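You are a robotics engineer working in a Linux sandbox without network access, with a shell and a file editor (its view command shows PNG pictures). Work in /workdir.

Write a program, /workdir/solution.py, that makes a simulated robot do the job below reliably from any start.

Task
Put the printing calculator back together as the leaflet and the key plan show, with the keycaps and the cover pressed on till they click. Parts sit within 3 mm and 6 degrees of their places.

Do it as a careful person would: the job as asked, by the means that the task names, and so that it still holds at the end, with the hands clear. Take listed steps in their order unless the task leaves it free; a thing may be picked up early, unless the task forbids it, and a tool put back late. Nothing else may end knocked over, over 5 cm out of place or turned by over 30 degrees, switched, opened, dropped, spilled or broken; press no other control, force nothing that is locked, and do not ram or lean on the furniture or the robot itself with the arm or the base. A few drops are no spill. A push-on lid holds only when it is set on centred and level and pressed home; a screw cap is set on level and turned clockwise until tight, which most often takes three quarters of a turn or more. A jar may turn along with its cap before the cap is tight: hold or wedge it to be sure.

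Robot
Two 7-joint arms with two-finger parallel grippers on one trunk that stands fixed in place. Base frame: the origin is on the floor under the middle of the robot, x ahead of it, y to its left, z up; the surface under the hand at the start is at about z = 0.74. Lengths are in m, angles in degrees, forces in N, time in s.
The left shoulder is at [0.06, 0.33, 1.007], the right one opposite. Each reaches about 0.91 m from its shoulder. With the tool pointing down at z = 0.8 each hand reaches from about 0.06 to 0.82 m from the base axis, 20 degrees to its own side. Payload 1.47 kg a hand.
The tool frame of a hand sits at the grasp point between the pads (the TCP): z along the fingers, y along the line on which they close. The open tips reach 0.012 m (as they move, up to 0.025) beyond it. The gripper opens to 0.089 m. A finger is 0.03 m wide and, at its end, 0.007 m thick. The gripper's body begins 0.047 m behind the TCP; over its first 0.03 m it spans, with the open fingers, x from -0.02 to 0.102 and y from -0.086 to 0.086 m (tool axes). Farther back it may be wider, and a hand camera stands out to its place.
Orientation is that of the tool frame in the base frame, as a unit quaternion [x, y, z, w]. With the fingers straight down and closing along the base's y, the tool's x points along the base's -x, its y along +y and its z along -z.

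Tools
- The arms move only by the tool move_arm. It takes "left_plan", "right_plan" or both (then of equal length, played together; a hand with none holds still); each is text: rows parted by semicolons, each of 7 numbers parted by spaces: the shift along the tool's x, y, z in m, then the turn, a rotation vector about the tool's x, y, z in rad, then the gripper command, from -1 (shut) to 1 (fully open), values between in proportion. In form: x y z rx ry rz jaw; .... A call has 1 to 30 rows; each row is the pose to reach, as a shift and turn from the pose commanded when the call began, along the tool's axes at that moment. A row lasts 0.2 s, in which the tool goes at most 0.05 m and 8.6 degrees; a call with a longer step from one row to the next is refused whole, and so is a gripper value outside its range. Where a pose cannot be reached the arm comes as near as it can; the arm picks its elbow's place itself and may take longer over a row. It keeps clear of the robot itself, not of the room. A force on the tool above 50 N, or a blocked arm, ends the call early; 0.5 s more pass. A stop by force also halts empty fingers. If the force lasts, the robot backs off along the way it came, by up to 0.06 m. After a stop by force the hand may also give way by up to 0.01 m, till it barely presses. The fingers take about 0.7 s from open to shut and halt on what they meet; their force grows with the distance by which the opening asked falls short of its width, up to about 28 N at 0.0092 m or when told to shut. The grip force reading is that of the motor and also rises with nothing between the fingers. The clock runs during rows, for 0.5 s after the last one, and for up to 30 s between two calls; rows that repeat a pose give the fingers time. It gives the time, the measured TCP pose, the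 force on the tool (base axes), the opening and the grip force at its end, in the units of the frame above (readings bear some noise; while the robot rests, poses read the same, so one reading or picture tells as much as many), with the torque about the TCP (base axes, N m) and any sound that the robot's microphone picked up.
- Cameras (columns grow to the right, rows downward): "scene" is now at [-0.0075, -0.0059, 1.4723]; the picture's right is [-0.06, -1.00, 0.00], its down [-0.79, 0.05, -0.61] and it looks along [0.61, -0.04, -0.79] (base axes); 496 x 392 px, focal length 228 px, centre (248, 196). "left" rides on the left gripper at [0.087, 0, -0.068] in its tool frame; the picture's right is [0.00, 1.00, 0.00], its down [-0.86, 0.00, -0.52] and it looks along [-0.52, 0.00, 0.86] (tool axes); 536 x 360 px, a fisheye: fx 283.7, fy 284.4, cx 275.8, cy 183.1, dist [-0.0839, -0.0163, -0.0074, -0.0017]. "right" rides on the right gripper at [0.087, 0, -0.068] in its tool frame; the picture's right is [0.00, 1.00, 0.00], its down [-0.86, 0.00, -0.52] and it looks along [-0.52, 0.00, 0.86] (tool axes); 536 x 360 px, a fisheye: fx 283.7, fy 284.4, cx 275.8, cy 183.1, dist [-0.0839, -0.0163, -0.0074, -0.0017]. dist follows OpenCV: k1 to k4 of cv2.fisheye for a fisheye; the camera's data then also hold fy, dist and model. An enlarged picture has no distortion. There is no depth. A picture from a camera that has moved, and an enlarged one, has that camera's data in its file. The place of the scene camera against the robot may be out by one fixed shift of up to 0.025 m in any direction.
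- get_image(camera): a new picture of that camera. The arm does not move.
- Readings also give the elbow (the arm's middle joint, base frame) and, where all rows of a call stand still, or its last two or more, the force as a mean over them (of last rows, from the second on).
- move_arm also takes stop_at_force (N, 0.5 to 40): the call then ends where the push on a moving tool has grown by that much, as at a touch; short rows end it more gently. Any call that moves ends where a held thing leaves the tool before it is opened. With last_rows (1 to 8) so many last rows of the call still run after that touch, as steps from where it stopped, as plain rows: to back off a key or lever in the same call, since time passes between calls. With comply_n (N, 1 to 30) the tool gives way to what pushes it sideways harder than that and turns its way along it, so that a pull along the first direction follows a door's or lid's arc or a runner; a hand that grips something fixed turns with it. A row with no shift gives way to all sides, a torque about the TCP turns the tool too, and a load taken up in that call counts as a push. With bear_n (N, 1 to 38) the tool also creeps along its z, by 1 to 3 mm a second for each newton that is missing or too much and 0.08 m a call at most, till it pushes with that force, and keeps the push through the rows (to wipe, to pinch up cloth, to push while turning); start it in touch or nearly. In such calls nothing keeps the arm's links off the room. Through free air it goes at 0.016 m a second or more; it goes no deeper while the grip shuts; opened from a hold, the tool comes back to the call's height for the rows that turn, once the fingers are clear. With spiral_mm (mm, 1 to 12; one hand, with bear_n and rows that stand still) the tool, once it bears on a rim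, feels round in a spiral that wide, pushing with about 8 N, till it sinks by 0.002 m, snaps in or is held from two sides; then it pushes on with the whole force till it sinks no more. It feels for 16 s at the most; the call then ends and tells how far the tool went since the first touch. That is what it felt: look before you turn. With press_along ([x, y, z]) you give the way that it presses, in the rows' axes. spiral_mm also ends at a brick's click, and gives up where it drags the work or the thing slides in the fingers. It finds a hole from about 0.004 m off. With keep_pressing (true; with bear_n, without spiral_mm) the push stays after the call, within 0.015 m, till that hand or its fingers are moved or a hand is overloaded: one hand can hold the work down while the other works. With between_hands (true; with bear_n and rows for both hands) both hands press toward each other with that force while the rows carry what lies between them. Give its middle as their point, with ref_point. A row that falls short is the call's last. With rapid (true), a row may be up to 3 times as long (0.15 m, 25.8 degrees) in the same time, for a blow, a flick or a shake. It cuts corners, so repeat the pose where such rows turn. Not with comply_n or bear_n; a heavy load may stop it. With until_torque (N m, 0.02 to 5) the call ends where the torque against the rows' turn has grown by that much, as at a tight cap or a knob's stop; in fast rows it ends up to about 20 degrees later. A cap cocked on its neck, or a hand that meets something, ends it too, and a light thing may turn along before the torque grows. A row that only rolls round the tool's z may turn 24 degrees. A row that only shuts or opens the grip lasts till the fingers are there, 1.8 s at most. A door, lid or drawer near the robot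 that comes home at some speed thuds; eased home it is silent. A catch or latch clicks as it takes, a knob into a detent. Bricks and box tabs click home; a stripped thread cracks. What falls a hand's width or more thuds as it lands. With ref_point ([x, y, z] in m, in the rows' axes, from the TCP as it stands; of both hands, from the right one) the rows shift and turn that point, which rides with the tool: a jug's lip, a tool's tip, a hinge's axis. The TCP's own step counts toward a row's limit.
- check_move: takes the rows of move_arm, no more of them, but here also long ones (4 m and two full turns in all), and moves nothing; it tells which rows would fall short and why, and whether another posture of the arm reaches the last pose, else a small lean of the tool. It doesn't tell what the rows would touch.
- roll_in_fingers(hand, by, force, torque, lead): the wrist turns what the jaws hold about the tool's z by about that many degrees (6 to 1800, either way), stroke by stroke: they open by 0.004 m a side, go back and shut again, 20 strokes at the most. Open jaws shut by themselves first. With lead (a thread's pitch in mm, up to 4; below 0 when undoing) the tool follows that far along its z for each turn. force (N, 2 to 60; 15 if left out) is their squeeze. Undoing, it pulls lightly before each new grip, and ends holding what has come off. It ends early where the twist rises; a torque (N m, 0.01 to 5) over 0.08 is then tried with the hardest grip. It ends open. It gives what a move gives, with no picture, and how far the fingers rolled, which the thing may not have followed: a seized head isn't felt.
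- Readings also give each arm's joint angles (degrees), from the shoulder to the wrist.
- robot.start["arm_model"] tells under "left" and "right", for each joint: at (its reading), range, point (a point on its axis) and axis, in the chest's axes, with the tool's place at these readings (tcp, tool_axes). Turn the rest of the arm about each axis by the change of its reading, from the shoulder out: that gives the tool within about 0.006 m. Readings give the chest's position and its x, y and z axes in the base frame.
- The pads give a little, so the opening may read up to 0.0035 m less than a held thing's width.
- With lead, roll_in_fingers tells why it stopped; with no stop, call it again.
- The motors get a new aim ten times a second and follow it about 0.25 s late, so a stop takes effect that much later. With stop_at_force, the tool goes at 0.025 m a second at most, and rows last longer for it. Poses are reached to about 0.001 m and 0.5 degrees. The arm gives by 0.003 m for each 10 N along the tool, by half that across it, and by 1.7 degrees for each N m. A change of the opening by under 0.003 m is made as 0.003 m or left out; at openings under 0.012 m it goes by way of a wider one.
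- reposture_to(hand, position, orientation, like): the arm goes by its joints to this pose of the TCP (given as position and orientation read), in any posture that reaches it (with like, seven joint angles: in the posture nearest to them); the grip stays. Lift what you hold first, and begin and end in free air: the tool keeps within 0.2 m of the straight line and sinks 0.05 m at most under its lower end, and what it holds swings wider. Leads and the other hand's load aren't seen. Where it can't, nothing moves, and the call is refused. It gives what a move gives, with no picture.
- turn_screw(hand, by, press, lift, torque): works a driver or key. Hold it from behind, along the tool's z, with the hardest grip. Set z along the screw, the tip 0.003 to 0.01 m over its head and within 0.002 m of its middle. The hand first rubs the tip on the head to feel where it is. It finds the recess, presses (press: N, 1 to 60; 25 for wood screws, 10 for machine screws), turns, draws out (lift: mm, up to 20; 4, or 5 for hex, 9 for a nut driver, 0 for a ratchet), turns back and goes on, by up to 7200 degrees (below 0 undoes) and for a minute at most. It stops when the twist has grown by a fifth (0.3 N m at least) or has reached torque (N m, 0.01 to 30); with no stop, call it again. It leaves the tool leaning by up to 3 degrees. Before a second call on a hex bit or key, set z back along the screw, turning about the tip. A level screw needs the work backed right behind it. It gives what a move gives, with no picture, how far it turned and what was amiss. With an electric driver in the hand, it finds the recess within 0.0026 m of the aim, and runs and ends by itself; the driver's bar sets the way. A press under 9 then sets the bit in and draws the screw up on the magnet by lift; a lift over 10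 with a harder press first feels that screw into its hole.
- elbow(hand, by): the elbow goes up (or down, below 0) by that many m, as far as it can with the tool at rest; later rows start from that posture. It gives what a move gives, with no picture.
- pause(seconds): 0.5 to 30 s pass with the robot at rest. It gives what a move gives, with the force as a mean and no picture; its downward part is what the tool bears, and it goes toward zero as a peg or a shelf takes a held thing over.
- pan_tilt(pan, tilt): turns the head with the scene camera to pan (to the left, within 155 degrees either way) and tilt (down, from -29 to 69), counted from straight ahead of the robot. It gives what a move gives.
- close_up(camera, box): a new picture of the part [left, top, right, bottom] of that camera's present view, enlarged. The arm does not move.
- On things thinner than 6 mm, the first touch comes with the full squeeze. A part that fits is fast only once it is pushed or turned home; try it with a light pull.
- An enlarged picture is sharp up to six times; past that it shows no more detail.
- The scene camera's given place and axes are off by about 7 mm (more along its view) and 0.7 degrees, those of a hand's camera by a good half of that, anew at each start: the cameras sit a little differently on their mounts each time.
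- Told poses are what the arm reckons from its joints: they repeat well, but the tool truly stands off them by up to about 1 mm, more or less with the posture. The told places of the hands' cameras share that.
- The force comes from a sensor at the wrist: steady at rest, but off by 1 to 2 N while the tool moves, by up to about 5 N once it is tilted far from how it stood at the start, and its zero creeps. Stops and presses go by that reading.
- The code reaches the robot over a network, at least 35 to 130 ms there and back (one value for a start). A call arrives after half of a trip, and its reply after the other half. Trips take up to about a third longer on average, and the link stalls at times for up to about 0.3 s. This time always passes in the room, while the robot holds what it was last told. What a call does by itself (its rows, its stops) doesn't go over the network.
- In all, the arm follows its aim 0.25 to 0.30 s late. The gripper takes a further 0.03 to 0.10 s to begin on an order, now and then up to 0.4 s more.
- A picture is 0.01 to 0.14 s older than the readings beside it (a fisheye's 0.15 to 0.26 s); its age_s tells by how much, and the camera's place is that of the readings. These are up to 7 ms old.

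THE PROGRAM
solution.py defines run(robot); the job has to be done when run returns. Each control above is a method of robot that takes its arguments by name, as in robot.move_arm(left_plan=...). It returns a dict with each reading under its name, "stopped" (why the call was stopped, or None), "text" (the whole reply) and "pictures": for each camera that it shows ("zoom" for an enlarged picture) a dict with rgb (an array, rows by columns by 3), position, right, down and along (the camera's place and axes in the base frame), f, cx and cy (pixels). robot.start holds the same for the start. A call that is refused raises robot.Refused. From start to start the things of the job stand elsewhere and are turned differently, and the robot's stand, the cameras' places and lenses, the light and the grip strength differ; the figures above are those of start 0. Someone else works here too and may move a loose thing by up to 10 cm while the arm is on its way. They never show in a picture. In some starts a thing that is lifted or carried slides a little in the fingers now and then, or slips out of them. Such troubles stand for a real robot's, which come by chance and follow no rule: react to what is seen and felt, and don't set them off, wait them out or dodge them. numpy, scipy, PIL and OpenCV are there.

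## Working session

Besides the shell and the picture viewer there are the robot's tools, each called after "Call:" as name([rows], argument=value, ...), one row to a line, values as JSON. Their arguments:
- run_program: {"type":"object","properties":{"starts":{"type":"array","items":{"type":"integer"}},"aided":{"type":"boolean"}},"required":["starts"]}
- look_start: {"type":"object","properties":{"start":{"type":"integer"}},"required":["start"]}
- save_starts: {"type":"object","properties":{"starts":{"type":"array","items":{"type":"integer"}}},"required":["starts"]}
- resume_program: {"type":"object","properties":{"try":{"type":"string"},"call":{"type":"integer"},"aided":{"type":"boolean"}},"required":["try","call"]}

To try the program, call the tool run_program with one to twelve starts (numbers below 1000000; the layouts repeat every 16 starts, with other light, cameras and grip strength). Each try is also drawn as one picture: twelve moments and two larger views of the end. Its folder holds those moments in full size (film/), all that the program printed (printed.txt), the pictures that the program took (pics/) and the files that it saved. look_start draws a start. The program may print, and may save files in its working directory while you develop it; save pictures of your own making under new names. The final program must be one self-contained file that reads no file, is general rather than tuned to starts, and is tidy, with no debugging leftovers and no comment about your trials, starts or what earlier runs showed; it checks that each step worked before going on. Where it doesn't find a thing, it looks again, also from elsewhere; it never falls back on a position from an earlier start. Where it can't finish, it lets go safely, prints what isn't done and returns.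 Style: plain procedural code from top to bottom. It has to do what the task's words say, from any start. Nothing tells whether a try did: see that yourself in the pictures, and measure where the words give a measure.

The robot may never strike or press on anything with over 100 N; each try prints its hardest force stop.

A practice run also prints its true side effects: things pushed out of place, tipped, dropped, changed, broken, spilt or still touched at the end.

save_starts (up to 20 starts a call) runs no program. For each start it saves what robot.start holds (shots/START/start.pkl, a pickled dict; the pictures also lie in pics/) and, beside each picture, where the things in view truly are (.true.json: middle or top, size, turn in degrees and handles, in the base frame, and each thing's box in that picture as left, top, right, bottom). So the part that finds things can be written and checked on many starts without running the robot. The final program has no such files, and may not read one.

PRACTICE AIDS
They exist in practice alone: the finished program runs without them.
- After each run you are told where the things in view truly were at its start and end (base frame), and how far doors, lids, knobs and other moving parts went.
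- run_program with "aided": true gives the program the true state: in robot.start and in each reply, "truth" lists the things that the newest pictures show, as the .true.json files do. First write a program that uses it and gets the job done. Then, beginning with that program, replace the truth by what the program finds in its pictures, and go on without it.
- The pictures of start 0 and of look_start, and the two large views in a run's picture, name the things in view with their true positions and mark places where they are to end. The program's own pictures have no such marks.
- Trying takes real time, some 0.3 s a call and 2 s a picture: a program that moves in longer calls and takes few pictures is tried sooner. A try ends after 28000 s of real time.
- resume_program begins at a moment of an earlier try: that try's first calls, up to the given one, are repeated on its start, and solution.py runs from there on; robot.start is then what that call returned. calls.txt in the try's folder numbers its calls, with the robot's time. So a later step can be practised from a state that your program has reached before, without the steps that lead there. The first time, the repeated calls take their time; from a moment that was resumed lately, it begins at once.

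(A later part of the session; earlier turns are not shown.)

```bash
cd /workdir && cat src/i_look.py
```

```text
# ---------------------------------------------------------------- looking with the hand cameras

# The sides from which a hand looks at a place: its lean away from the shoulder and the angle of its last joint.
SIDES = ((0.6, 0), (0.3, 100), (0.3, -100), (0, 0))


def lookout(job, hand, target, distance, lean, spin):
    """The tool pose from which the hand's camera has the target in its middle; None if the arm can't get there."""
    outward = unit(np.r_[(target - job.shoulder[hand])[:2], 0])
    tool = shift(*target)
    for _ in range(3):
        tool = tool_at(job, hand, tool[:3, 3], DOWN + lean * outward, spin)
        tool = shift(*target - apply(tool @ job.seat[hand], (0, 0, distance))) @ tool
    clear = job.map is None or room(job, tool, FULL_GAP, obstacles(job)) > 15
    return tool if clear and within_reach(job, hand, tool) else None


def calculator_view(job, hand):
    view = close_up(job, hand, apply(job.calculator, block(-110, 110, -145, 145, 30, 30)))
    view.colours = colour_maps(view.image)
    return view


def measure_calculator(job, hand, blocks=()):
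    """Refines the calculator's pose from where the hand is; tells whether it stands about where it was."""
    view = close_up(job, hand, apply(job.calculator, block(-80, 80, -120, 58, 30, 45)))
    for start in sorted(product((0, -4, 4), repeat=3), key=norm):
        pose, share = fit_calculator(job, view, job.calculator @ shift(*start), NEARBY, (4, 2, 1, 0.6, 0.4), blocks)
        if share > 0.45 or not any(start): P("   calc share %.2f" % share, "change", six(inv(job.calculator) @ pose), *[start][:any(start)])  # DBG
        if not any(start): snap("calc", view, pose)  # DBG
        if share > 0.45:
            job.calculator = pose
            return True
    return False


def calibrate(job, hand):
    """Works out how the hand's camera sits on its mount from views of the calculator; tells whether they agree."""
    target = apply(job.calculator, (0, -25, 35))
    tools = [lookout(job, hand, target, distance, lean, spin)
             for spin, distance, lean in product(range(-120, 121, 30), (205, 330), (0.15, 0.55, 1.0))]
    tools = [tool for tool in tools if tool is not None]
    chosen = [0] if tools else []
    while 0 < len(chosen) < min(6, len(tools)):
        chosen.append(np.argmax([min(np.dot(apart(tool, tools[i]), (0.4, 1)) for i in chosen) for tool in tools]))
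    sightings = []
    for i in sorted(chosen):
        if go(job, hand, tools[i], FULL_GAP):
            view = calculator_view(job, hand)
            pose = find_calculator(job, view, places_near(job.calculator[:2, 3], 50, 5))
            if pose is not None:
                job.calculator = pose
                sightings.append((view.told, inv(view.pose) @ pose))
    if len(sightings) < 3:
        return False

    def misfits(guess):
        standing = on_table(*guess[6:9]) @ shift(z=guess[9])
        seen = [untwist(inv(standing) @ told @ twist(guess[:6]) @ pose) / (0.6, 0.6, 0.6, 0.2, 0.2, 0.15)
                for told, pose in sightings]
        return np.r_[np.ravel(seen), guess[:6] / (5, 5, 9, 0.5, 0.5, 0.5), guess[9] / 0.2]

    solution = least_squares(misfits, np.r_[np.zeros(6), job.calculator[:2, 3], heading(job.calculator), 0])
    P("calibrated", hand, len(tools), len(sightings), solution.x, abs(solution.fun).max(), solution.fun[:-7].reshape(-1, 6).std(0))  # DBG
    if abs(solution.fun).max() > 6:
        return False
    job.mount[hand], job.calculator = twist(solution.x[:6]), on_table(*solution.x[6:9])
    return True


def calibrate_scene(job, before):
    """Shifts the scene camera's place till it shows the calculator where the hands have found it.

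    It must still stand where that camera showed it before.
    """
    picture_table(job, 0)
    view = calculator_view(job, "scene")
    seen = find_calculator(job, view, places_near(job.calculator[:2, 3], 60, 5))
    P("scene sees", seen is not None and (six(seen), six(before)))  # DBG
    if seen is None or apart(seen, job.calculator)[1] > 3 or norm((seen - before)[:2, 3]) > 15:
        return False
    job.mount["scene"] = inv(view.told) @ job.calculator @ inv(seen) @ view.pose
    P("scene mount", six(job.mount["scene"]))  # DBG
    return True


def lookalikes(name, pose):
    """The poses to try for a guess: the cover may be turned in any of the ways that leave its outline the same."""
    return [pose @ flip for flip in FLIPS] if name == "cover" else [pose]


def fit_on_table(job, view, name, guess, within):
    """The pose of a part on the table or the rest near the guess, and the share of its outlines that shows."""
    kind = kind_of(name)
    view.colours = colour_maps(view.image)
    found = spot([view], name, places_near(guess[:2, 3], within, kind.grain))
    P("   spotted", found and found[0][0])  # DBG
    nearby = list(product((0, -10, 10), (0, 180)) if name == "cover" else product([0], (0, 90)))
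    upright = [pose @ shift(y=y) @ turn("z", yaw) for score, pose in found if score > 0.25 for y, yaw in nearby]
    fallen = [pose @ shift(z=(size_in(name, fall) - kind.size)[2] / 2) @ fall
              for pose, fall in product(upright, kind.falls)]
    groups = [(lookalikes(name, guess), 0.7, 0.3, 0.03), (upright, 0.7, 0.3, 0), (fallen, 0.7, 0.3, -0.05),
              ([guess] + upright, 8, 12, -0.08)]
    reaches = (3 * kind.grain, 1.5 * kind.grain, 1.5, 0.8, 0.5)
    best, best_share, best_score = guess, 0, 0
    for starts, height, tilt, bonus in groups:
        for start in starts if best_score < 1 + bonus else ():
            up = abs(start[2, :3]).round()
            sigma = leeway(name, np.where(up, height, 8), np.where(up, 10, tilt))
            pose, share = fit([view], start, kind.edges, sigma, reaches, obstacles(job))
            score = share + bonus - doubt([view], name, pose)
            if score > best_score:
                best, best_share, best_score = pose, share, score
    return best, best_share


def fit_anywhere(job, views, name, guess, within):
    """The same for a part that may lie on anything and at any tilt; a single view can only refine the guess."""
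    kind, blocks = kind_of(name), obstacles(job)
    body, *marks = kind.edges
    starts, on_deck = lookalikes(name, guess), TABLE + DECK + kind.size[2] / 2
    if len(views) > 1:
        for view in views:
            view.colours = clutter_maps(job, view, name)
        places = places_near(guess[:2, 3], within, kind.grain)
        leads = [pose for score, pose in spot(views, name, places, range(0, 64, 4)) if score > 0.25]
        if name == "cover":
            leads.append(shift(*guess[:3, 3]) @ turn("z", heading(guess)))
        rough = [edge(body.points, PURPLER if name == "cartridge" else None)] + marks * (name != "cartridge")
        starts += [fit(views, pose @ way, rough, leeway(name, 8, 30), (9, 6, 4, 3), blocks)[0]
                   for pose, way in product(leads, kind.turns)]
        starts += [shift(z=on_deck - pose[2, 3]) @ pose @ shift(y=y) @ turn("z", yaw)
                   for pose, y, yaw in product(leads + [guess], range(-12, 13, 4), (0, -8, 8)) if kind.round]
    best, best_share, best_score = guess, 0, 0
    for start in starts:
        sigma = leeway(name, 8, 10) if len(views) > 1 else leeway(name, 2, 3)
        pose, share = fit(views, start, [edge(body.points)] + marks, sigma, FINE, blocks)
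        score = share + 0.1 * (kind.round and abs(pose[2, 3] - on_deck) < 1.5) - doubt(views, name, pose)
        buried = kind.round and np.mean(distances(apply(pose, core_of(name)), blocks) == 0) > 0.25
        if score > best_score and not buried and all(apart(pose, other)[0] > 10 for other in known_parts(job).values()):
            best, best_share, best_score = pose, share, score
    return best, best_share


def identify_cap(job, views, name, pose, guess):
    """The name and the full pose of the cap whose outline fits this pose, and whether its legend shows.

    What the views leave open is taken from the guess. A cap that has fallen over counts as the next missing one
    till it is upright again; the name is None if this may be no cap at all.
    """
    likeness, key, pose = max((read_key(view, pose) for view in views), key=lambda reading: reading[0])
    P("   read", key, "%.2f" % likeness, "facing", np.array([facing(view, pose) for view in views]))  # DBG
    on_side = abs(pose[2, 2]) < 0.7
    legible = likeness + 0.2 * (key == name) + 0.12 * on_side > 0.85
    if legible and key in STEMS and pose[2, 2] > 0.7:
        return key, pose, True
    if not (legible and key in STEMS):
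        overs = (0,) if legible else (0, 180)
        pose = nearest([pose @ turn("z", yaw) @ turn("x", over) for yaw in range(0, 360, 90) for over in overs], guess)
    distance, angle = apart(pose, guess)
    if legible or name in STEMS and distance < 10 and angle < 20 or len(views) > 1 and on_side:
        return name if name in STEMS else next(key for key in missing(job) if key in STEMS), pose, likeness > 0.85
    return None, pose, False


def locate(job, views, name, guess, within):
    """Notes the loose part of this kind that the views show near the guess; gives its own name, or None.

    From several views together it is also found where it lies on something.
    """
    if len(views) > 1 or aloft(name, guess):
        pose, share = fit_anywhere(job, views, name, guess, within)
    else:
        pose, share = fit_on_table(job, views[0], name, guess, within)
    P("   located", name, len(views), "share %.2f" % share, six(pose), "off", (pose - guess)[:3, 3], "up", pose[2, :3])  # DBG
    for view in views: snap("locate " + name, view, pose, guess)  # DBG
    legible = False
    if kind_of(name) is KINDS["cap"]:
        name, pose, legible = identify_cap(job, views, name, pose, guess)
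    elif not kind_of(name).round and all(abs(facing(view, pose)) < 0.2 for view in views):
        pose = nearest([pose @ flip for flip in FLIPS], guess)
    enough = 0.45 if legible else 0.6 if name != "platen" else 0.57 if aloft(name, pose) else 0.52
    if name is None or name in job.fitted or share < enough:
        return None
    job.loose[name] = pose
    return name


def part_view(job, hand, name, guess, within):
    span = norm(kind_of(name).size[:2]) / 2 + within + 25
    return close_up(job, hand, block(-span, span, -span, span, 0, 0) + guess[:3, 3])


def look_again(job, hand, name):
    """Finds a known part anew from where the hand is; tells whether it is still there."""
    guess = job.last_seen[name] = job.loose.pop(name)
    return locate(job, [part_view(job, hand, name, guess, 8)], name, guess, 8) == name


def look_down_on(job, point, side=SIDES[0]):
    """Brings a hand's camera over the point, unless one is there already; gives that hand, or None."""
    hands = sorted(HANDS, key=lambda hand: norm((point - job.shoulder[hand])[:2]))
    for hand in hands if side == SIDES[0] else ():
        camera = job.aim[hand] @ job.seat[hand]
        aside = apply(inv(camera), point)
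        if norm((camera[:3, 3] - point)[:2]) < 90 and 170 < aside[2] < 260 and norm(aside[:2]) < 80:
            return hand
    for lean, hand in product(sorted((0, 0.25, 0.55, 0.8, 1.1), key=lambda lean: abs(lean - side[0])), hands):
        tool = lookout(job, hand, point, 215, lean, side[1])
        if tool is not None and go(job, hand, tool, FULL_GAP):
            return hand
    return None


def inspect(job, name, guess):
    """Notes the part that lies near the guess, if it shows from one side or else from all sides together.

    One side doesn't tell how much a fallen cover leans.
    """
    views = []
    for side in SIDES:
        hand = look_down_on(job, guess[:3, 3], side)
        if hand:
            view, before = part_view(job, hand, name, guess, 20), job.calculator
            if aloft(name, guess):
                measure_calculator(job, hand, [(guess, box(kind_of(name).size))])
            elif locate(job, [view], name, guess, 20):
                if name != "cover" or not tumbled(name, job.loose[name]):
                    return
                guess = job.loose.pop(name)
            for earlier_view in views:
                earlier_view.pose = job.calculator @ inv(before) @ earlier_view.pose
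            views.append(view)
    if len(views) > 1:
        locate(job, views, name, guess, 20)


def missing(job):
    return [name for name in SEATS if name not in job.fitted and name not in job.loose]


def missing_kinds(job):
    kinds = ["cap" if name in STEMS else name for name in missing(job)]
    return [kind for kind in ("cover", "roll", "cartridge", "platen", "cap") if kind in kinds]


def survey(job):
    """Brings the map and the places of the loose parts up to date; tells whether the calculator was found."""
    top = map_table(job, 0) or map_table(job, 15) or map_table(job, -15)
    if not top:
        return False
    known, job.loose = job.loose, {}
    leads = []
    for name, pose in leads_in(top, top.islands, missing_kinds(job)):
        same = [other for other in known if kind_of(other) is kind_of(name) and norm((known[other] - pose)[:2, 3]) < 7
                and (name == "cap" or abs((heading(known[other]) - heading(pose) + 90) % 180 - 90) < 15)]
        if same:
            job.loose[same[0]] = known.pop(same[0])
        else:
            leads.append((name, pose))
    leads += known.items()
    P("survey: kept", list(job.loose), "leads", [(n, p[:2, 3].round().tolist()) for n, p in leads])  # DBG
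    snap_map(job, top)  # DBG
    here = np.array([300, -600])
    while leads:
        name, pose = leads.pop(np.argmin([norm(pose[:2, 3] - here) + 500 * (pose[1, 3] > 0) for _, pose in leads]))
        here = pose[:2, 3]
        if name in missing(job) + missing_kinds(job):
            inspect(job, name, pose)
    job.map.to_boards = distance_map(top.boards & ~grown(covered(top, loose_blocks(job)), 6))
    return True


def look_back(job):
    """Looks for the missing parts where they last lay."""
    for name in job.last_seen:
        if name in missing(job):
            inspect(job, name, job.last_seen[name])


def search_calculator(job):
    """Looks on top of the calculator, from side after side, till no part is missing."""
    for side in SIDES:
        hand = missing(job) and look_down_on(job, apply(job.calculator, (0, 0, 40)), side)
        if hand:
            view = calculator_view(job, hand)
            for kind in missing_kinds(job):
                view.colours = clutter_maps(job, view, kind)
                places = apply(job.calculator, lattice(CASE * (1, 1, 0), KINDS[kind].grain))[::2, :2]
                leads = spot([view], kind, places, (35,), most=5)
                P("   on calculator", kind, [(round(s, 2), apply(inv(job.calculator), p[:3, 3]).round().tolist()) for s, p in leads])  # DBG
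                snap("search", view, job.calculator)  # DBG
                for score, pose in leads:
                    if score > 0.4 and kind in missing_kinds(job):
                        inspect(job, kind, pose)


def sweep(job):
    """Goes over the table with the hand cameras, from behind the calculator on, till no part is missing."""
    places = grid(range(320, 900, 180), range(-630, 631, 180), TABLE)
    places = places[shows(job.map, job.map.to_edge, places) > 0]
    for place in sorted(places, key=lambda place: norm(place - job.calculator[:3, 3] - (150, 0, 0))):
        hand = missing(job) and look_down_on(job, place + (0, 0, 40))
        if hand:
            view = close_up(job, hand, block(-170, 170, -170, 170, 0, 0) + place)
            top = top_view([view], place[:2] - 170, place[:2] + 170)
            bare = shows(job.map, np.minimum(job.map.to_edge, job.map.to_boards), top.ground) > 0
            known = calculator_blocks(job) + loose_blocks(job) + view.gripper
            leads = leads_in(top, top.seen & bare & ~covered(top, known), missing_kinds(job))
            P("   sweep", place, [(n, p[:2, 3].round().tolist()) for n, p in leads])  # DBG
            snap("sweep", view, shift(*place))  # DBG
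            for kind, pose in leads:
                if kind in missing_kinds(job):
                    inspect(job, kind, pose)
```

```bash
cd /workdir && cat src/j_hands.py
```

```text
# ---------------------------------------------------------------- picking up and letting go

def holds_on(job, way):
    return -2 < finger_gap(job, way.hand) - way.grip.width < way.grip.play


def lower(job, hand, tool, force, pace=2.0):
    """Lowers the tool to this pose unless it touches something; gives the height by which it stays above it."""
    def short():
        return tool_pose(job, hand)[2, 3] - tool[2, 3]

    if follow(job, hand, [tool], pace=pace, stop_at_force=force) and short() > 1.5:
        follow(job, hand, [shift(z=-short()) @ tool], pace=pace, stop_at_force=force)
    if short() < -0.7:
        follow(job, hand, [shift(z=-short()) @ job.aim[hand]], pace=pace)
    return short()


def let_go(job, hand, rise=HOVER):
    follow(job, hand, [], min(finger_gap(job, hand) + 6, FULL_GAP))
    follow(job, hand, [shift(z=rise) @ job.aim[hand]], pace=15)


def let_go_here(job, hand):
    """Lowers what the hand holds till it touches something, and lets go."""
    lower(job, hand, shift(z=TABLE - job.aim[hand][2, 3]) @ job.aim[hand], 4, pace=5)
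    let_go(job, hand)


def grasp(job, way):
    """Comes down from the hover and shuts the fingers on the thing; tells whether it is between them.

    They first shut only a little short of its width, so that they can't squeeze past a thing that they barely meet.
    """
    hand, grip, tool = way.hand, way.grip, way.start @ way.grip.pose
    along_pads = unit(np.cross(np.cross(DOWN, tool[:3, 1]), tool[:3, 1]))
    follow(job, hand, [shift(*along_pads * min(kind_of(way.name).size[2] + 10, HOVER)) @ tool], pace=20)
    short = lower(job, hand, tool, 6, pace=5)
    tell(job, hand, "   down short %.1f" % short)  # DBG
    if short < 2 and all(follow(job, hand, [], gap) and holds_on(job, way) for gap in (max(grip.width - 3.5, 0), 0)):
        tell(job, hand, "   shut")  # DBG
        way.held = inv(tool_pose(job, hand)) @ way.start
        way.held[1, 3] = inv(grip.pose)[1, 3]
        return True
    tell(job, hand, "   NOT HELD")  # DBG
    let_go(job, hand)
    return False


def pick(job, way):
    """Finds the part anew from the hover, takes it and lifts it; tells whether it is held."""
    name, hand, grip = way.name, way.hand, way.grip
    P("   plan", name, hand, "cost %.1f" % way.cost, six(grip.pose), np.round(wrist(job, hand, way.start @ grip.pose)), np.round(wrist(job, hand, way.goal @ grip.pose)), way.goal[:3, 3])  # DBG
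    job.tallest = max(size_in(other, pose)[2] for other, pose in [*job.loose.items(), (name, way.goal)])
    if not go(job, hand, shift(z=HOVER) @ way.start @ grip.pose, grip.gap):
        tell(job, hand, "   GO FAILED", True)  # DBG
        return False
    if not look_again(job, hand, name):
        return False
    start = nearest(alike(name, job.loose[name]), way.start)
    if apart(start, way.start)[1] > 20:
        return False
    way.start = start
    if room(job, start @ grip.pose, grip.gap, obstacles(job, but=name)) < 0 or not grasp(job, way):
        return False
    del job.loose[name]
    follow(job, hand, [shift(z=HOVER) @ job.aim[hand]], pace=15, stop_at_force=12)
    tell(job, hand, "   lifted", job.reading["stopped"])  # DBG
    if job.reading["stopped"]:
        let_go(job, hand)
    return holds_on(job, way)


def put_down(job, way, pose):
    """Sets the held part down in this pose; tells whether it then shows there."""
    tool = pose @ inv(way.held)
    arrived = any(holds_on(job, way) and go(job, way.hand, shift(z=HOVER) @ tool) for _ in range(2))
    tell(job, way.hand, "   put down", not arrived)  # DBG
    if not holds_on(job, way):
        return False
    if not arrived:
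        let_go_here(job, way.hand)
        return False
    follow(job, way.hand, [shift(z=20) @ tool], pace=15)
    lower(job, way.hand, tool, 4, pace=4)
    tell(job, way.hand, "   set down")  # DBG
    let_go(job, way.hand)
    job.loose[way.name] = frame(pose[:3, 3]) @ turn("z", heading(pose)) if kind_of(way.name).round else pose
    return look_again(job, way.hand, way.name)


def carry(job, way):
    """Moves a part the given way, if there is one; tells whether it got there."""
    done = way is not None and pick(job, way) and put_down(job, way, way.goal)
    if way and not done:
        job.failed.append((way.hand, id(way.grip)))
    return done


def nudge(job, name):
    """Slides a part to where it is easier to grip, if that can be done; tells whether it shows again afterwards."""
    way = way_to_slide(job, name)
    P("   nudge", name, way and (way.hand, way.move, six(inv(job.calculator) @ way.tool)))  # DBG
    if not (way and go(job, way.hand, shift(z=HOVER) @ way.tool, 0)):
        return False
    hand = way.hand
    follow(job, hand, [shift(z=12) @ way.tool], pace=15)
    touched = lower(job, hand, shift(z=-5) @ way.tool, 3) > 1.5
    tell(job, hand, "   touched %s at %.1f" % (touched, (tool_pose(job, hand) - way.tool)[2, 3]))  # DBG
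    if touched:
        downward = (DOWN @ way.tool[:3, :3]).tolist()
        follow(job, hand, [shift(*way.stroke) @ job.aim[hand]], pace=2.5, bear_n=4, press_along=downward)
        tell(job, hand, "   slid")  # DBG
        job.aim[hand] = tool_pose(job, hand)
    follow(job, hand, [shift(z=HOVER) @ job.aim[hand]], pace=15)
    inspect(job, name, shift(*way.move * touched) @ job.loose.pop(name))
    return name in job.loose


def measure_held(job, way):
    """Notes how the part sits in the fingers now; tells whether it shows there."""
    tool, kind = tool_pose(job, way.hand), kind_of(way.name)
    view = close_up(job, way.hand, apply(tool @ way.held, box(kind.size + 20)))
    axes = abs(way.held[:3, :3].T)
    sigma = leeway(way.name, axes @ (3, 1.5, 3), axes @ (1.5, 8, 1.5))
    reaches = (1.4 * kind.grain, 0.8 * kind.grain, 0.7, 0.4)
    best, best_share = None, kind.clear - 0.1
    for x, z in sorted(places_near((0, 0), 9, 3), key=norm):
        start = tool @ shift(x, 0, z) @ way.held
        pose, share = fit([view], start, edges_of(way.name), sigma, reaches)
        if share > best_share:
            best, best_share = pose, share + 0.03
        if share > kind.clear:
            break
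    P("   held", way.name, "share %.2f" % (best_share - 0.03), (x, z), "change", best is not None and six(inv(tool) @ best @ inv(way.held) @ shift(*way.held[:3, 3])) - np.r_[way.held[:3, 3], 0, 0, 0])  # DBG
    snap("held " + way.name, view, tool @ way.held if best is None else best, tool)  # DBG
    if best is None:
        return False
    if way.name in STEMS:
        best = fit([view], best, edges_of(way.name) + [edge(CAP_BODY, None, 0.3)], sigma, reaches[1:])[0]
    way.held = inv(tool) @ best
    return True


# ---------------------------------------------------------------- putting a part on the calculator

# Where to feel for a seat: along the pads, which is how the camera looks and is least sure, and across them.
TRIALS = [(0, 0), (1, 0), (-1, 0), (0, 0.8), (0, -0.8), (2, 0), (-2, 0), (1, -0.8), (-1, 0.8), (1, 0.8), (-1, -0.8),
          (3, 0), (-3, 0), (0, 1.6), (0, -1.6)]


def put_on(job, way):
    """Sets the held part into its seat, feeling for it round the measured place; tells whether it went in."""
    hand, kind = way.hand, kind_of(way.name)
    seat = inv(job.calculator) @ shift(z=-kind.free) @ way.goal

    def tool_for(height, along=0, across=0):
        tool = job.calculator @ shift(z=height) @ seat @ inv(way.held)
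        return shift(*along * np.cross(DOWN, tool[:3, 1]) + across * tool[:3, 1]) @ tool

    def measured():
        return (holds_on(job, way) and measure_held(job, way)
                and measure_calculator(job, hand, [(tool_pose(job, hand) @ way.held, box(kind.size))]))

    arrived = go(job, hand, tool_for(kind.rim + 24))
    tell(job, hand, "   arrived", not arrived)  # DBG
    if not (arrived and measured()):
        return False
    follow(job, hand, [tool_for(kind.rim + 4)], pace=5, stop_at_force=6)
    job.heard = ""
    for count, aside in enumerate(TRIALS):
        if count % 4 == 0 and not measured():
            return False
        follow(job, hand, [tool_for(kind.rim + 2.5, *aside)], pace=10)
        short = lower(job, hand, tool_for(kind.free, *aside), 6)
        tell(job, hand, "   trial %s short %.1f" % (np.array(aside,float), short))  # DBG
        if not holds_on(job, way):
            return False
        if short < 2.3:
            before = way.held
            if way.name in STEMS and not (measure_held(job, way) and apart(before, way.held)[1] < 5):
                return False
            let_go(job, hand, 20)
            return True
        follow(job, hand, [shift(z=3) @ job.aim[hand]], pace=10)
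    return False


def clicked(job):
    return "snap" in job.heard or "click" in job.heard


def press(job, name):
    """Presses on the part with the shut fingertips till it clicks; tells whether it did."""
    kind = kind_of(name)
    top = SEATS[name] @ shift(z=kind.size[2] / 2)
    touch = fingertips_on(job, [job.calculator @ top], obstacles(job))
    if not touch:
        return False
    hand, tips = touch
    above = job.calculator @ shift(z=kind.free + 9) @ top @ tips
    distance, angle = apart(above, job.aim[hand])
    if angle < 15 and distance < 40:
        arrived = follow(job, hand, [], 0) and follow(job, hand, [above], pace=15)
    else:
        arrived = go(job, hand, above, 0)
    part = job.calculator @ shift(z=kind.free) @ SEATS[name], box(kind.size)
    if not (arrived and measure_calculator(job, hand, [part])):
        return False
    tool = job.calculator @ top @ tips
    follow(job, hand, [shift(z=kind.free + 6) @ tool], pace=10)
    for force in (20, 30, 40):
        follow(job, hand, [shift(z=-22) @ tool], pace=2, stop_at_force=force)
        tell(job, hand, "   press %d at %.1f" % (force, (tool_pose(job, hand) - tool)[2, 3]))  # DBG
        follow(job, hand, [shift(z=4) @ tool], pace=10)
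        if clicked(job):
            break
    follow(job, hand, [shift(z=HOVER) @ tool], pace=20)
    follow(job, hand, [], 40)
    return clicked(job)


def in_seat(job, name, pose, pressed):
    """Whether the part is in its seat in this pose; till it has been pressed, it may stand higher and less straight."""
    seat, slack = job.calculator @ SEATS[name], kind_of(name).free * (not pressed)
    seat[2, 3] += np.clip(pose[2, 3] - seat[2, 3], 0, slack)
    distance, angle = apart(seat, nearest(alike(name, pose), seat))
    return distance < 2.7 and angle < 5.5 + slack / 2


def shows_seated(job, hand, name, pressed):
    """Whether the hand's camera shows the part in its seat."""
    kind = kind_of(name)
    if not (hand and measure_calculator(job, hand, [(job.calculator @ SEATS[name], box(kind.size))])):
        return False
    seat, sigma = job.calculator @ SEATS[name], leeway(name, (1, 1, 2), 2)
    view = close_up(job, hand, apply(seat, box(kind.size + 16)))
    for height in [0] if pressed else np.arange(0, kind.free + 1, 3):
        pose, share = fit([view], shift(z=height) @ seat, edges_of(name), sigma, FINE, calculator_blocks(job))
        P("   seated", name, "share %.2f" % share, six(inv(seat) @ pose), pressed, height)  # DBG
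        if not height: snap("seated " + name, view, pose, seat)  # DBG
        if share > 0.55 and in_seat(job, name, pose, pressed):
            return True
    return False


def sits_right(job, name, pressed):
    """Whether the part shows in its seat, from where the hand is or else from other sides."""
    place = (job.calculator @ SEATS[name])[:3, 3]
    hand = min(HANDS, key=lambda hand: norm(job.aim[hand][:3, 3] - place))
    if norm(job.aim[hand][:3, 3] - place) < 120 and shows_seated(job, hand, name, pressed):
        return True
    return any(shows_seated(job, look_down_on(job, place, side), name, pressed) for side in SIDES)
```

```bash
cd /workdir && cat src/a_geo.py src/b_arm.py src/c_cam.py
```

```text
"""Reassembles the printing calculator: platen, cartridge, cover, roll, then the keycaps row by row.

Lengths are in millimetres and angles in degrees; poses are 4 x 4 matrices in the base frame.
"""
from functools import cache
from itertools import product
from types import SimpleNamespace

import cv2
import numpy as np
from numpy.linalg import inv, norm
from scipy.optimize import least_squares
from scipy.spatial.transform import Rotation

TABLE = 740.0
HANDS = ("left", "right")
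SIDE = {"left": 1, "right": -1}
OTHER = {"left": "right", "right": "left"}


# ---------------------------------------------------------------- poses

def frame(position=(0, 0, 0), rotation=np.eye(3)):
    pose = np.eye(4)
    pose[:3, :3], pose[:3, 3] = rotation, position
    return pose


def shift(x=0.0, y=0.0, z=0.0):
    return frame((x, y, z))


def turn(axis, angle):
    return frame(rotation=Rotation.from_euler(axis, angle, degrees=True).as_matrix())


def twist(six):
    return frame(six[:3], Rotation.from_rotvec(np.radians(six[3:])).as_matrix())


def untwist(pose):
    return np.r_[pose[:3, 3], np.degrees(Rotation.from_matrix(pose[:3, :3]).as_rotvec())]


def apply(pose, points):
    return np.asarray(points, float) @ pose[:3, :3].T + pose[:3, 3]


def blend(a, b, part):
    return a @ twist(untwist(inv(a) @ b) * part)


def apart(a, b):
    """Distance and angle between two poses."""
    six = untwist(inv(a) @ b)
    return norm(six[:3]), norm(six[3:])


def nearest(poses, to):
    """The one of the poses that is turned least against the given one."""
    return min(poses, key=lambda pose: apart(pose, to)[1])


def unit(vector):
    return np.asarray(vector, float) / norm(vector)


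def heading(pose):
    return np.degrees(np.arctan2(pose[1, 0], pose[0, 0]))


def on_table(x, y, yaw=0.0):
    return shift(x, y, TABLE) @ turn("z", yaw)


# ---------------------------------------------------------------- moving the arms

UPPER_ARM, FOREARM, WRIST_BEHIND, WRIST_BESIDE = 297.7, 351.2, 247.0, 76.0
SHOULDER_CRANK, ELBOW_CRANK = 10.2, 22.95
MOST_STRETCH, MOST_SPIN = 641.0, 158.0
FULL_GAP = 89.0
TRAVEL_HEIGHT = 160
DOWN = np.array([0.0, 0.0, -1.0])


def tool_pose(job, hand):
    rotation = Rotation.from_quat(job.reading[hand + "_orientation"]).as_matrix()
    return frame(np.array(job.reading[hand + "_position"]) * 1000, rotation)


def finger_gap(job, hand):
    return job.reading[hand + "_finger_gap"] * 1000


def tip_length(gap):
    """How far the fingertips reach beyond the TCP at this opening."""
    return np.sqrt(50.3 ** 2 - ((gap - 21) / 2) ** 2) - 25.2


def wrist(job, hand, poses):
    """Distance from shoulder to wrist, and angle of the last joint, for each tool pose."""
    out = poses[..., :3, 3] - WRIST_BEHIND * poses[..., :3, 2] - job.shoulder[hand]
    x, y, z = np.einsum("...i,...ij->j...", out, poses[..., :3, :3])
    return np.hypot(np.hypot(x, y) - WRIST_BESIDE, z), np.degrees(np.arctan2(y, x))


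def within_reach(job, hand, poses):
    stretch, spin = wrist(job, hand, poses)
    return (200 < stretch) & (stretch < MOST_STRETCH) & (abs(spin) < MOST_SPIN)


def tool_at(job, hand, position, pointing, spin):
    """The tool pose with this position, direction of the fingers and angle of the last joint."""
    z = unit(pointing)
    y = unit(np.cross(z, position - WRIST_BEHIND * z - job.shoulder[hand]))
    return frame(position, np.c_[np.cross(y, z), y, z]) @ turn("z", -spin)


def corner_angle(a, b, opposite):
    return np.degrees(np.arccos(np.clip((a * a + b * b - opposite ** 2) / (2 * a * b), -1, 1)))


def posture(job, hand, pose):
    """Joint angles near those that reach the pose with the elbow up and the wrist not flipped."""
    stretch, spin = wrist(job, hand, pose)
    x, y, z = apply(pose @ turn("z", spin), (-WRIST_BESIDE, 0, -WRIST_BEHIND)) - job.shoulder[hand]
    bearing, rise, lean = np.degrees(np.arctan2((y, z, pose[:2, 2] @ unit((x, y))), (x, np.hypot(x, y), -pose[2, 2])))
    shoulder = 90 - rise - corner_angle(UPPER_ARM, stretch, FOREARM) - SHOULDER_CRANK
    elbow = corner_angle(UPPER_ARM, FOREARM, stretch) - ELBOW_CRANK
    return [-SIDE[hand] * bearing, shoulder, 0, 180 - elbow, 0, elbow - shoulder - lean, SIDE[hand] * spin]


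def swing(job, hand, poses):
    """Takes the tool to the last of the poses by the arm's joints, or through all of them if that is refused."""
    goal = poses[-1]
    try:
        job.reading = job.robot.reposture_to(
            hand=hand, position=(goal[:3, 3] / 1000).tolist(), like=[float(v) for v in posture(job, hand, goal)],
            orientation=Rotation.from_matrix(goal[:3, :3]).as_quat().tolist())
    except job.robot.Refused:
        P("   REFUSED", goal[:3, 3], np.round(posture(job, hand, goal)), job.reading[hand + "_joint angles"])  # DBG
        return follow(job, hand, poses)
    job.aim[hand] = tool_pose(job, hand) if job.reading["stopped"] else goal
    if VERBOSE: P("   swing", hand[0], job.reading["time"], goal[:3, 3], np.round(posture(job, hand, goal)), np.round(job.reading[hand + "_joint angles"]), apart(goal, tool_pose(job, hand)))  # DBG
    return not job.reading["stopped"]


def follow(job, hand, poses, gap=None, pace=40.0, **options):
    """Moves the tool through the poses on straight lines; tells whether it arrived."""
    if gap is not None:
        job.gap[hand] = gap
    jaw = job.gap[hand] / FULL_GAP * 2 - 1
    steps, last = [], job.aim[hand]
    for pose in poses:
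        distance, angle = apart(last, pose)
        count = int(max(distance / pace, angle / 8)) + 1
        steps += [blend(last, pose, (i + 1) / count) for i in range(count)]
        last = pose
    steps += [last] * 2
    for first in range(0, len(steps), 21):
        batch = steps[first:first + 21]
        rows = [untwist(inv(job.aim[hand]) @ step) for step in batch]
        text = "; ".join(" ".join(f"{v:.5f}" for v in (*row[:3] / 1000, *np.radians(row[3:]), jaw)) for row in rows)
        job.reading = job.robot.move_arm(**{hand + "_plan": text}, **options)
        job.heard += str(job.reading.get("heard", ""))
        if job.reading["stopped"] or "out of reach" in job.reading["text"]:
            job.aim[hand] = tool_pose(job, hand)
            return False
        job.aim[hand] = batch[-1]
    return True


# ---------------------------------------------------------------- pictures

WOOD = np.array([150.0, 103.0, 58.0])


def camera_pose(picture):
    axes = Rotation.from_matrix(np.c_[picture["right"], picture["down"], picture["along"]]).as_matrix()
    return frame(np.array(picture["position"]) * 1000, axes)


def lens_pixels(lens, points):
    """Where points, given in the camera's frame, lie in its whole picture."""
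    x, y, z = points.T
    aside = np.hypot(x, y) + 1e-9
    angle = np.arctan2(aside, z)
    bent = angle * np.polyval(np.r_[lens["dist"][::-1], 1], angle ** 2) if "dist" in lens else np.tan(angle)
    return np.c_[x, y] * (lens["f"] * bent / aside)[:, None] + (lens["cx"], lens["cy"])


def close_up(job, camera, points):
    """An enlarged picture that holds the points, with the camera's pose and the gripper's blocks in front of it."""
    lens = job.lens[camera]
    told = tool_pose(job, camera) @ job.seat[camera] if camera in HANDS else camera_pose(lens)
    seen = apply(inv(told @ job.mount[camera]), points)
    seen[:, 2] = np.maximum(seen[:, 2], norm(seen[:, :2], axis=1) / 0.9)
    spots = lens_pixels(lens, seen)
    size = np.array(lens["rgb"].shape[1::-1])
    low, high = np.clip(spots.min(0), 0, size), np.clip(spots.max(0), 0, size)
    half = np.clip(high - low, size[0] / 6, size) / 2
    middle = np.clip((low + high) / 2, half, size - half)
    reply = job.robot.close_up(camera=camera, box=[int(v) for v in np.r_[middle - half, middle + half]])
    picture = reply["pictures"]["zoom"]
    return SimpleNamespace(told=camera_pose(picture), pose=camera_pose(picture) @ job.mount[camera], f=picture["f"],
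                           centre=np.array([picture["cx"], picture["cy"]]),
                           image=cv2.GaussianBlur(picture["rgb"].astype(np.float32), (0, 0), 0.8),
                           gripper=own_gripper(job, camera) if camera in HANDS else [])


def pixels(view, points, pose=np.eye(4)):
    seen = apply(inv(view.pose) @ pose, points)
    return seen[..., :2] / np.maximum(seen[..., 2:], 1) * view.f + view.centre


def sample(image, spots):
    count = spots.size // 2
    sheet = np.resize((spots - 0.5).astype(np.float32), (count // 512 + 1, 512, 2))
    values = cv2.remap(image, sheet, None, cv2.INTER_LINEAR, borderMode=cv2.BORDER_REPLICATE)
    return values.reshape(-1, *image.shape[2:])[:count].reshape(spots.shape[:-1] + image.shape[2:])


def projection(view):
    """The matrix that takes a direction from the camera to its column and row in the view's image."""
    return np.c_[np.eye(3, 2) * view.f, (*view.centre - 0.5, 1)] @ view.pose[:3, :3].T


def top_view(views, low, high):
    """The views, all taken from one point, redrawn as one that looks straight down on a rectangle of the table.

    Each of its pixels spans a millimetre; ground tells where they lie.
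    """
    eye = views[0].pose[:3, 3]
    x, y = np.meshgrid(np.float32(np.arange(low[0], high[0]) + 0.5), np.float32(np.arange(high[1], low[1], -1) - 0.5))
    top = SimpleNamespace(pose=shift(*eye) @ turn("x", 180), f=eye[2] - TABLE, gripper=views[0].gripper,
                          centre=np.array([eye[0] - low[0], high[1] - eye[1]]),
                          ground=np.dstack([x, y, np.full_like(x, TABLE)]), image=np.zeros((*x.shape, 3), np.float32))
    best = np.zeros_like(x)
    for view in views:
        warp = projection(top) @ inv(projection(view))
        border = np.pad(np.zeros(np.subtract(view.image.shape[:2], 2), bool), 1, constant_values=True)
        inside = cv2.warpPerspective(distance_map(border), warp, x.shape[::-1])
        blurred = cv2.GaussianBlur(view.image, (0, 0), 0.4 * view.f / norm(eye - (x.mean(), y.mean(), TABLE)))
        np.copyto(top.image, cv2.warpPerspective(blurred, warp, x.shape[::-1]), where=(inside > best)[..., None])
        best = np.maximum(best, inside)
    top.seen, top.colours = best > 0, colour_maps(top.image)
    return top
```

```bash
cd /workdir && cat src/d_models.py
```

```text
# ---------------------------------------------------------------- what the things look like

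LIGHTER, DARKER, PURPLER = (1, 1, 1), (-1, -1, -1), (1, -2, 1)
STEMS = {key: (x, y) for row, y in zip(("7 8 9", "4 5 6", "1 2 3", "0 00 ."), (-22.4, -49.4, -76.4, -103.4))
         for key, x in zip(row.split(), (-58, -31, -4))}

# Outlines of the legends as x,y in steps of 0.0504 mm, the ink on the left; a slash parts two outlines.
LEGENDS = {
    "0": "-5,92 11,90 21,77 26,42 23,-10 14,-30 -1,-35 -14,-31 -24,-17 -28,17 -26,68 -17,87 / -8,119 -34,112 -51,91 "
         "-60,56 -61,10 -54,-23 -41,-47 -20,-60 8,-62 32,-53 49,-30 58,3 59,47 53,81 40,104 20,117",
    "00": "54,78 68,72 74,45 72,-4 58,-19 39,-13 33,14 34,57 40,73 / -54,78 -41,72 -35,50 -36,4 -42,-13 -56,-18 "
          "-70,-11 -75,15 -74,58 -67,73 / 46,98 26,90 12,69 8,33 11,-2 21,-24 36,-35 56,-38 75,-33 89,-19 97,4 99,39 "
          "95,66 85,85 70,96 / -59,98 -78,93 -91,79 -99,56 -100,22 -96,-4 -87,-24 -72,-35 -50,-38 -31,-31 -17,-15 "
          "-10,8 -9,43 -15,70 -25,87 -38,95",
    ".": "4,36 -22,28 -36,8 -37,-12 -27,-30 -9,-41 9,-41 29,-29 40,-4 29,23",
    "1": "22,119 -12,119 -56,89 -56,63 -17,87 -13,84 -13,-32 -16,-36 -57,-36 -57,-61 63,-61 63,-36 25,-36 22,-31",
    "2": "-39,111 -56,93 -63,70 -30,67 -18,89 2,93 19,85 22,64 13,47 -44,-5 -63,-33 -63,-59 59,-59 59,-33 -20,-32 "
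         "-21,-23 45,34 57,63 53,92 38,110 13,119 -16,119",
    "3": "-18,118 -42,109 -57,92 -62,73 -30,71 -20,88 -2,93 15,88 22,75 20,57 8,46 -20,43 -20,19 12,15 25,2 25,-17 "
         "17,-30 0,-34 -20,-30 -33,-9 -63,-12 -64,-18 -55,-39 -35,-55 -9,-61 23,-59 48,-46 61,-19 56,13 26,32 51,50 "
         "57,77 50,98 34,112 12,119",
    "4": "13,86 12,1 -37,1 -40,6 / 6,119 -69,2 -70,-20 -68,-24 12,-24 13,-60 41,-61 45,-58 45,-25 69,-23 69,0 45,2 "
         "45,119",
    "5": "-52,119 -54,116 -60,21 -28,20 -11,32 8,32 23,19 28,-3 21,-24 5,-34 -19,-32 -33,-13 -65,-16 -61,-31 -48,-48 "
         "-26,-59 6,-61 30,-55 48,-42 59,-24 62,0 59,24 47,45 27,57 1,60 -26,50 -23,90 -19,94 51,94 51,119",
    "6": "-6,28 18,24 27,2 23,-24 6,-36 -15,-31 -27,-8 -24,16 / -3,120 -29,112 -49,91 -60,60 -62,15 -57,-18 -43,-43 "
         "-23,-57 2,-61 28,-57 48,-43 58,-21 60,7 52,32 32,50 1,54 -29,38 -25,70 -11,90 10,93 26,76 55,80 46,102 "
         "28,116",
    "7": "59,119 -62,119 -62,91 21,91 24,87 -16,22 -33,-24 -37,-60 -3,-61 11,8 59,93",
    "8": "-14,22 11,22 26,8 26,-21 14,-36 -10,-37 -27,-25 -28,5 / -13,95 7,96 20,86 23,63 14,48 -9,46 -23,57 -24,82 / "
         "-21,118 -47,106 -60,83 -56,55 -33,34 -57,17 -64,-9 -58,-36 -40,-53 -14,-61 16,-60 42,-51 58,-31 62,-4 54,19 "
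         "31,35 51,51 58,74 52,98 36,112 13,119",
    "9": "-5,94 16,86 25,59 18,37 -2,28 -21,35 -30,57 -25,83 / -9,120 -34,114 -51,101 -61,81 -63,51 -53,23 -32,6 -3,4 "
         "27,20 21,-15 7,-32 -15,-34 -30,-16 -60,-20 -50,-43 -32,-57 -2,-62 27,-54 46,-33 57,-1 59,45 53,80 40,104 "
         "19,117",
}


def block(x0, x1, y0, y1, z0, z1):
    return np.array([[x, y, z] for x in (x0, x1) for y in (y0, y1) for z in (z0, z1)], float)


def box(size, centre=(0, 0, 0)):
    return block(-1, 1, -1, 1, -1, 1) * size / 2 + centre


def grid(xs, ys, z):
    return np.array([[x, y, z] for x in xs for y in ys], float)


def lattice(corners, step):
    sides = [np.linspace(low, high, int((high - low) / step) + 2) for low, high in zip(corners.min(0), corners.max(0))]
    return np.array(list(product(*sides)))


def rounded(size, radius, centre=(0, 0, 0)):
    a, b = np.meshgrid(*[np.linspace(0, np.pi / 2, 5)] * 2)
    corner = np.stack([np.cos(a) * np.cos(b), np.sin(a) * np.cos(b), np.sin(b)], -1).reshape(-1, 3) * radius
    return np.vstack([(corner + np.array(size) / 2 - radius) * sign for sign in box(2)]) + centre


def disc(radius, z=0.0, count=48):
    angle = np.linspace(0, 2 * np.pi, count, endpoint=False)
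    return np.c_[radius * np.cos(angle), radius * np.sin(angle), np.full(count, z)]


def cylinder(x0, x1, radius):
    return np.vstack([disc(radius, x0), disc(radius, x1)])[:, ::-1]


def rim(x, y, z):
    """Points along the four sides of a rectangle."""
    along = np.linspace(-0.8, 0.8, 5)
    return np.vstack([grid(along * x, (-y, y), z), grid((-x, x), along * y, z)])


def edge(points, step=None, weight=1.0, flat=False, behind=()):
    """An outline to be matched: that of the points' hull, or the flat polygon itself.

    step is its change of colour, and behind lists the blocks of the same thing that may hide it.
    """
    return SimpleNamespace(points=np.asarray(points, float), step=step, weight=weight, flat=flat, behind=behind)


def legend_outlines(key):
    outlines = [np.array([point.split(",") for point in text.split()], float) for text in LEGENDS[key].split("/")]
    return [np.c_[points[::-1] * 0.0504, np.full(len(points), 7.7)] for points in outlines]


RED_BAR = edge(block(-4.06, 4.06, -5.83, -4.62, 7.7, 7.7), (0, -1, -1))
CAP_BODY = np.vstack([rounded((18, 18, 15), 2.1), block(-7.2, 7.2, -7.2, 7.2, 7.7, 7.7)])
COVER_BODY = np.vstack([rounded((150, 56, 28.6), 2.6), block(-75, 75, -28, 28, -14.3, -14.3)])
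COVER_CORE, COVER_WALL, STRIPE = [box((147, 53, 27))], 3, grid(range(-60, 61, 10), [-19], 14.4)

FALLS = [turn("x", 180), turn("x", 90), turn("x", -90), turn("y", 90), turn("y", -90)]
FACES_UP = [np.eye(4)] + FALLS
FLIPS = [np.eye(4)] + [turn(axis, 180) for axis in "xyz"]
ANY_TURNS = [frame(rotation=axes) for axes in Rotation.random(100, 1).as_matrix()]
SWIVELS = [turn("z", yaw) for yaw in range(0, 180, 30)]
ROLLS = [turn("z", yaw) @ turn("x", roll) for yaw in (0, 180) for roll in range(0, 360, 30)]

# A part has its origin in its middle, the calculator and the wooden rest have it on the table.
# looks: points on the thing, with the colours that they show.
# holds: for each way to grip it, the heading of the pads, its width between them, their depth and their shift.
# rim, free: how far above its seat it first meets the calculator, and where it may be let go.
# clear: the share of its outlines that shows when it is between the fingers.
# falls: the ways in which it may have turned over when it has been dropped.
# turns: those from which to start fitting it when it may lie at any tilt.
KINDS = {
    "platen": SimpleNamespace(
        size=np.array([85, 16, 16]), period=180, grain=2.0, rim=15, free=0, clear=0.64,
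        round=True, clicks=False, falls=[], turns=SWIVELS,
        looks=[("black slate", grid(np.linspace(-30, 30, 9), (-4, 0, 4), 0)),
               ("white grey slate", grid((-39, -36, 36, 39), [0], 0))],
        edges=[edge(cylinder(-32.2, 32.2, 7.88), DARKER), edge(cylinder(32.2, 42.5, 3), behind=[box((63, 14, 14))]),
               edge(cylinder(-42.5, -32.2, 3), behind=[box((63, 14, 14))])],
        holds=[(0, 16, depth, along) for depth in (13, 10.5) for along in (0, -12, 12)]),
    "cartridge": SimpleNamespace(
        size=np.array([26, 30, 22]), period=180, grain=1.5, rim=8, free=0, clear=0.8,
        round=False, clicks=False, falls=FALLS, turns=ANY_TURNS,
        looks=[("purple", rim(10.5, 12.5, 11))],
        edges=[edge(rounded((26, 29.8, 22), 1.4)), edge(disc(7, 11.3), LIGHTER, behind=[box((24, 28, 20.4))])],
        holds=[(yaw, width, 11, along) for along in (0, -8, 8) for yaw, width in ((0, 30), (90, 26))]),
    "cover": SimpleNamespace(
        size=np.array([150, 56, 28.6]), period=360, grain=3.0, rim=5.5, free=1.5, clear=0.75,
        round=False, clicks=True, falls=FALLS[:3], turns=ROLLS,
        looks=[("slate black", grid(np.linspace(-70, 70, 7), (-12, 0, 12), 14))],
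        edges=[edge(COVER_BODY), edge(block(-68, 68, -22, -16, 14.4, 14.4), (1, 0.2, -0.3), behind=COVER_CORE),
               edge(block(-56, 8, 12, 17, 14.4, 14.4), DARKER, behind=COVER_CORE)],
        holds=[(0, 56, depth, along) for depth in (11, 7) for along in (0, -20, 20)]),
    "roll": SimpleNamespace(
        size=np.array([57, 48, 48]), period=180, grain=2.5, rim=18, free=0, clear=0.72,
        round=True, clicks=False, falls=FALLS[4:], turns=SWIVELS + FALLS[4:],
        looks=[("white grey", np.vstack([rim(25, 20, 0), grid((-25, 0, 25), [0], 21), grid((-25, 25), [0], -15)]))],
        edges=[edge(cylinder(-28.5, 28.5, 24), (-0.3, 0.2, 1))],
        holds=[(90, 57, 27, 0), (0, 48, 30, 0)]),
    "cap": SimpleNamespace(
        size=np.array([18, 18, 15]), period=90, grain=1.5, rim=10.5, free=7.2, clear=0.88,
        round=False, clicks=True, falls=FALLS, turns=ANY_TURNS,
        looks=[("white grey", rim(7, 7, 7))],
        edges=[edge(CAP_BODY, (0.2, 0.5, 1))],
        holds=[(yaw, 18, depth, along) for depth in (10, 6.5) for along in (0, -8, 8) for yaw in (0, 90)]),
    "holder": SimpleNamespace(
        size=np.array([33.2, 37.2, 8]), period=360, round=False, holds=[(0, 37.2, 6.5, 0), (90, 33.2, 6.5, 0)]),
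    "fork": SimpleNamespace(
        size=np.array([6, 18, 20.6]), period=360, round=False, holds=[(90, 6, 10, 0)]),
    "calculator": SimpleNamespace(
        size=np.array([170, 244, 0]), period=360, grain=5.0,
        looks=[("black slate", grid((-72, -44, -17, 15), (-36, -63, -90), 36)),
               ("grey", grid((25, 50, 75), (70, 90, 110), 30)), ("blue", grid((33, 60), (-72, -90, -108), 39)),
               ("red", grid([33], (-22, -49), 39)), ("wood", rim(97, 133, 15))]),
    "rest": SimpleNamespace(
        size=np.array([200, 60, 0]), period=360, grain=2.5,
        looks=[("shade", grid((-75, -25), (-10, 10), 5)), ("shade", grid((32, 50, 68), (-21.5, 21.5), 4)),
               ("wood", rim(92, 24, 4))]),
}

# Where each part belongs on the calculator, in the order of the leaflet.
SEATS = {"platen": shift(-24, 30, 43.6), "cartridge": shift(44.1, 30, 41), "cover": shift(0, 30, 45),
         "roll": shift(-24, 92, 54), **{key: shift(x, y, 40) for key, (x, y) in STEMS.items()}}

FUNCTION_KEYS = [((33, -22.4), 18, (1, 0.4, 0)), ((60, -22.4), 18, LIGHTER), ((33, -49.4), 18, (1, 0, 0)),
                 ((60, -49.4), 18, LIGHTER), ((33, -89.9), 45, (0, 0.4, 1)), ((60, -89.9), 45, (0, 0.4, 1))]
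CALCULATOR_EDGES = [edge(block(-75.05, 76.08, -117.3, -8.16, 30.2, 30.2), DARKER),
                    edge(block(29.3, 36.1, -48, -44.8, 46.1, 46.1), LIGHTER)]
CALCULATOR_EDGES += [edge(rounded((18, length, 15), 2.1, (*at, 38.5)), step, 0.4) for at, length, step in FUNCTION_KEYS]
BAY = edge(block(-69.1, 69.1, 6.07, 53.92, 30.3, 30.3), DARKER)
STEM = np.vstack([grid((-a, a), (-b, b), z) for a, b, z in
                  ((2, 2, 43), (3, 2, 42), (2, 3, 42), (3, 2, 34), (2, 3, 34), (2, 2, 33))])
DECK = 30
CASE = block(-85, 85, -122, 120, 0, DECK)
HANDLES = {"holder": shift(44.1, 30, 34), "fork": shift(12, 30, 40.3)}
KEY_BLOCKS = [box((18, length, 16), (*at, 38)) for at, length, _ in FUNCTION_KEYS]
CRADLE = [block(-58, 10, 66, 118, 30, 42), block(-58, -54, 66, 118, 30, 48), block(6, 10, 66, 118, 30, 48)]
CALCULATOR_BLOCKS = [CASE, block(-63, -57, 21, 39, 30, 50.6)] + CRADLE + KEY_BLOCKS
CALCULATOR_BLOCKS += [apply(pose, box(KINDS[name].size)) for name, pose in HANDLES.items()]
CALCULATOR_BLOCKS += [box((6, 6, 13), (*at, 36.5)) for at in STEMS.values()]
REST_BLOCKS = [block(-100, 100, -30, 30, 0, 4)] + [box((5, 5, 10), at) for at in grid((-75, -25), (-10, 10), 5)]
REST_BLOCKS += [box((50, 5, 10), at) for at in grid([50], (-21.5, 21.5), 5)]


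def kind_of(name):
    return KINDS["cap" if name in STEMS else name]


def edges_of(name):
    """The outlines by which a part that is known by name is measured."""
    if name in STEMS:
        return [RED_BAR] + [edge(points, DARKER, flat=True) for points in legend_outlines(name)]
    return [edge(KINDS[name].edges[0].points)] if name == "roll" else KINDS[name].edges


def size_in(name, pose):
    """The part's extent along the axes in which its pose is given."""
    return abs(pose[:3, :3]) @ kind_of(name).size


def core_of(name):
    """Points that lie well inside the part."""
    kind = kind_of(name)
    return lattice(box(kind.size * (0.95, 0.3, 0.3) if kind.round else kind.size - 4), 4)


def tumbled(name, pose):
    return abs(pose[2, 0]) > 0.7 if kind_of(name).round else pose[2, 2] < 0.7


def face_up(pose):
    return np.argmax([fall[2, :3] @ pose[2, :3] for fall in FACES_UP])


def aloft(name, pose):
    """Whether the part lies on something higher than the wooden rest."""
    return pose[2, 3] - size_in(name, pose)[2] / 2 > TABLE + 18


def lying(name, place, yaw, fall=np.eye(4)):
    """The pose of the part on the table at this place, after it has fallen over so."""
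    return on_table(*place[:2], yaw) @ shift(z=size_in(name, fall)[2] / 2) @ fall
```

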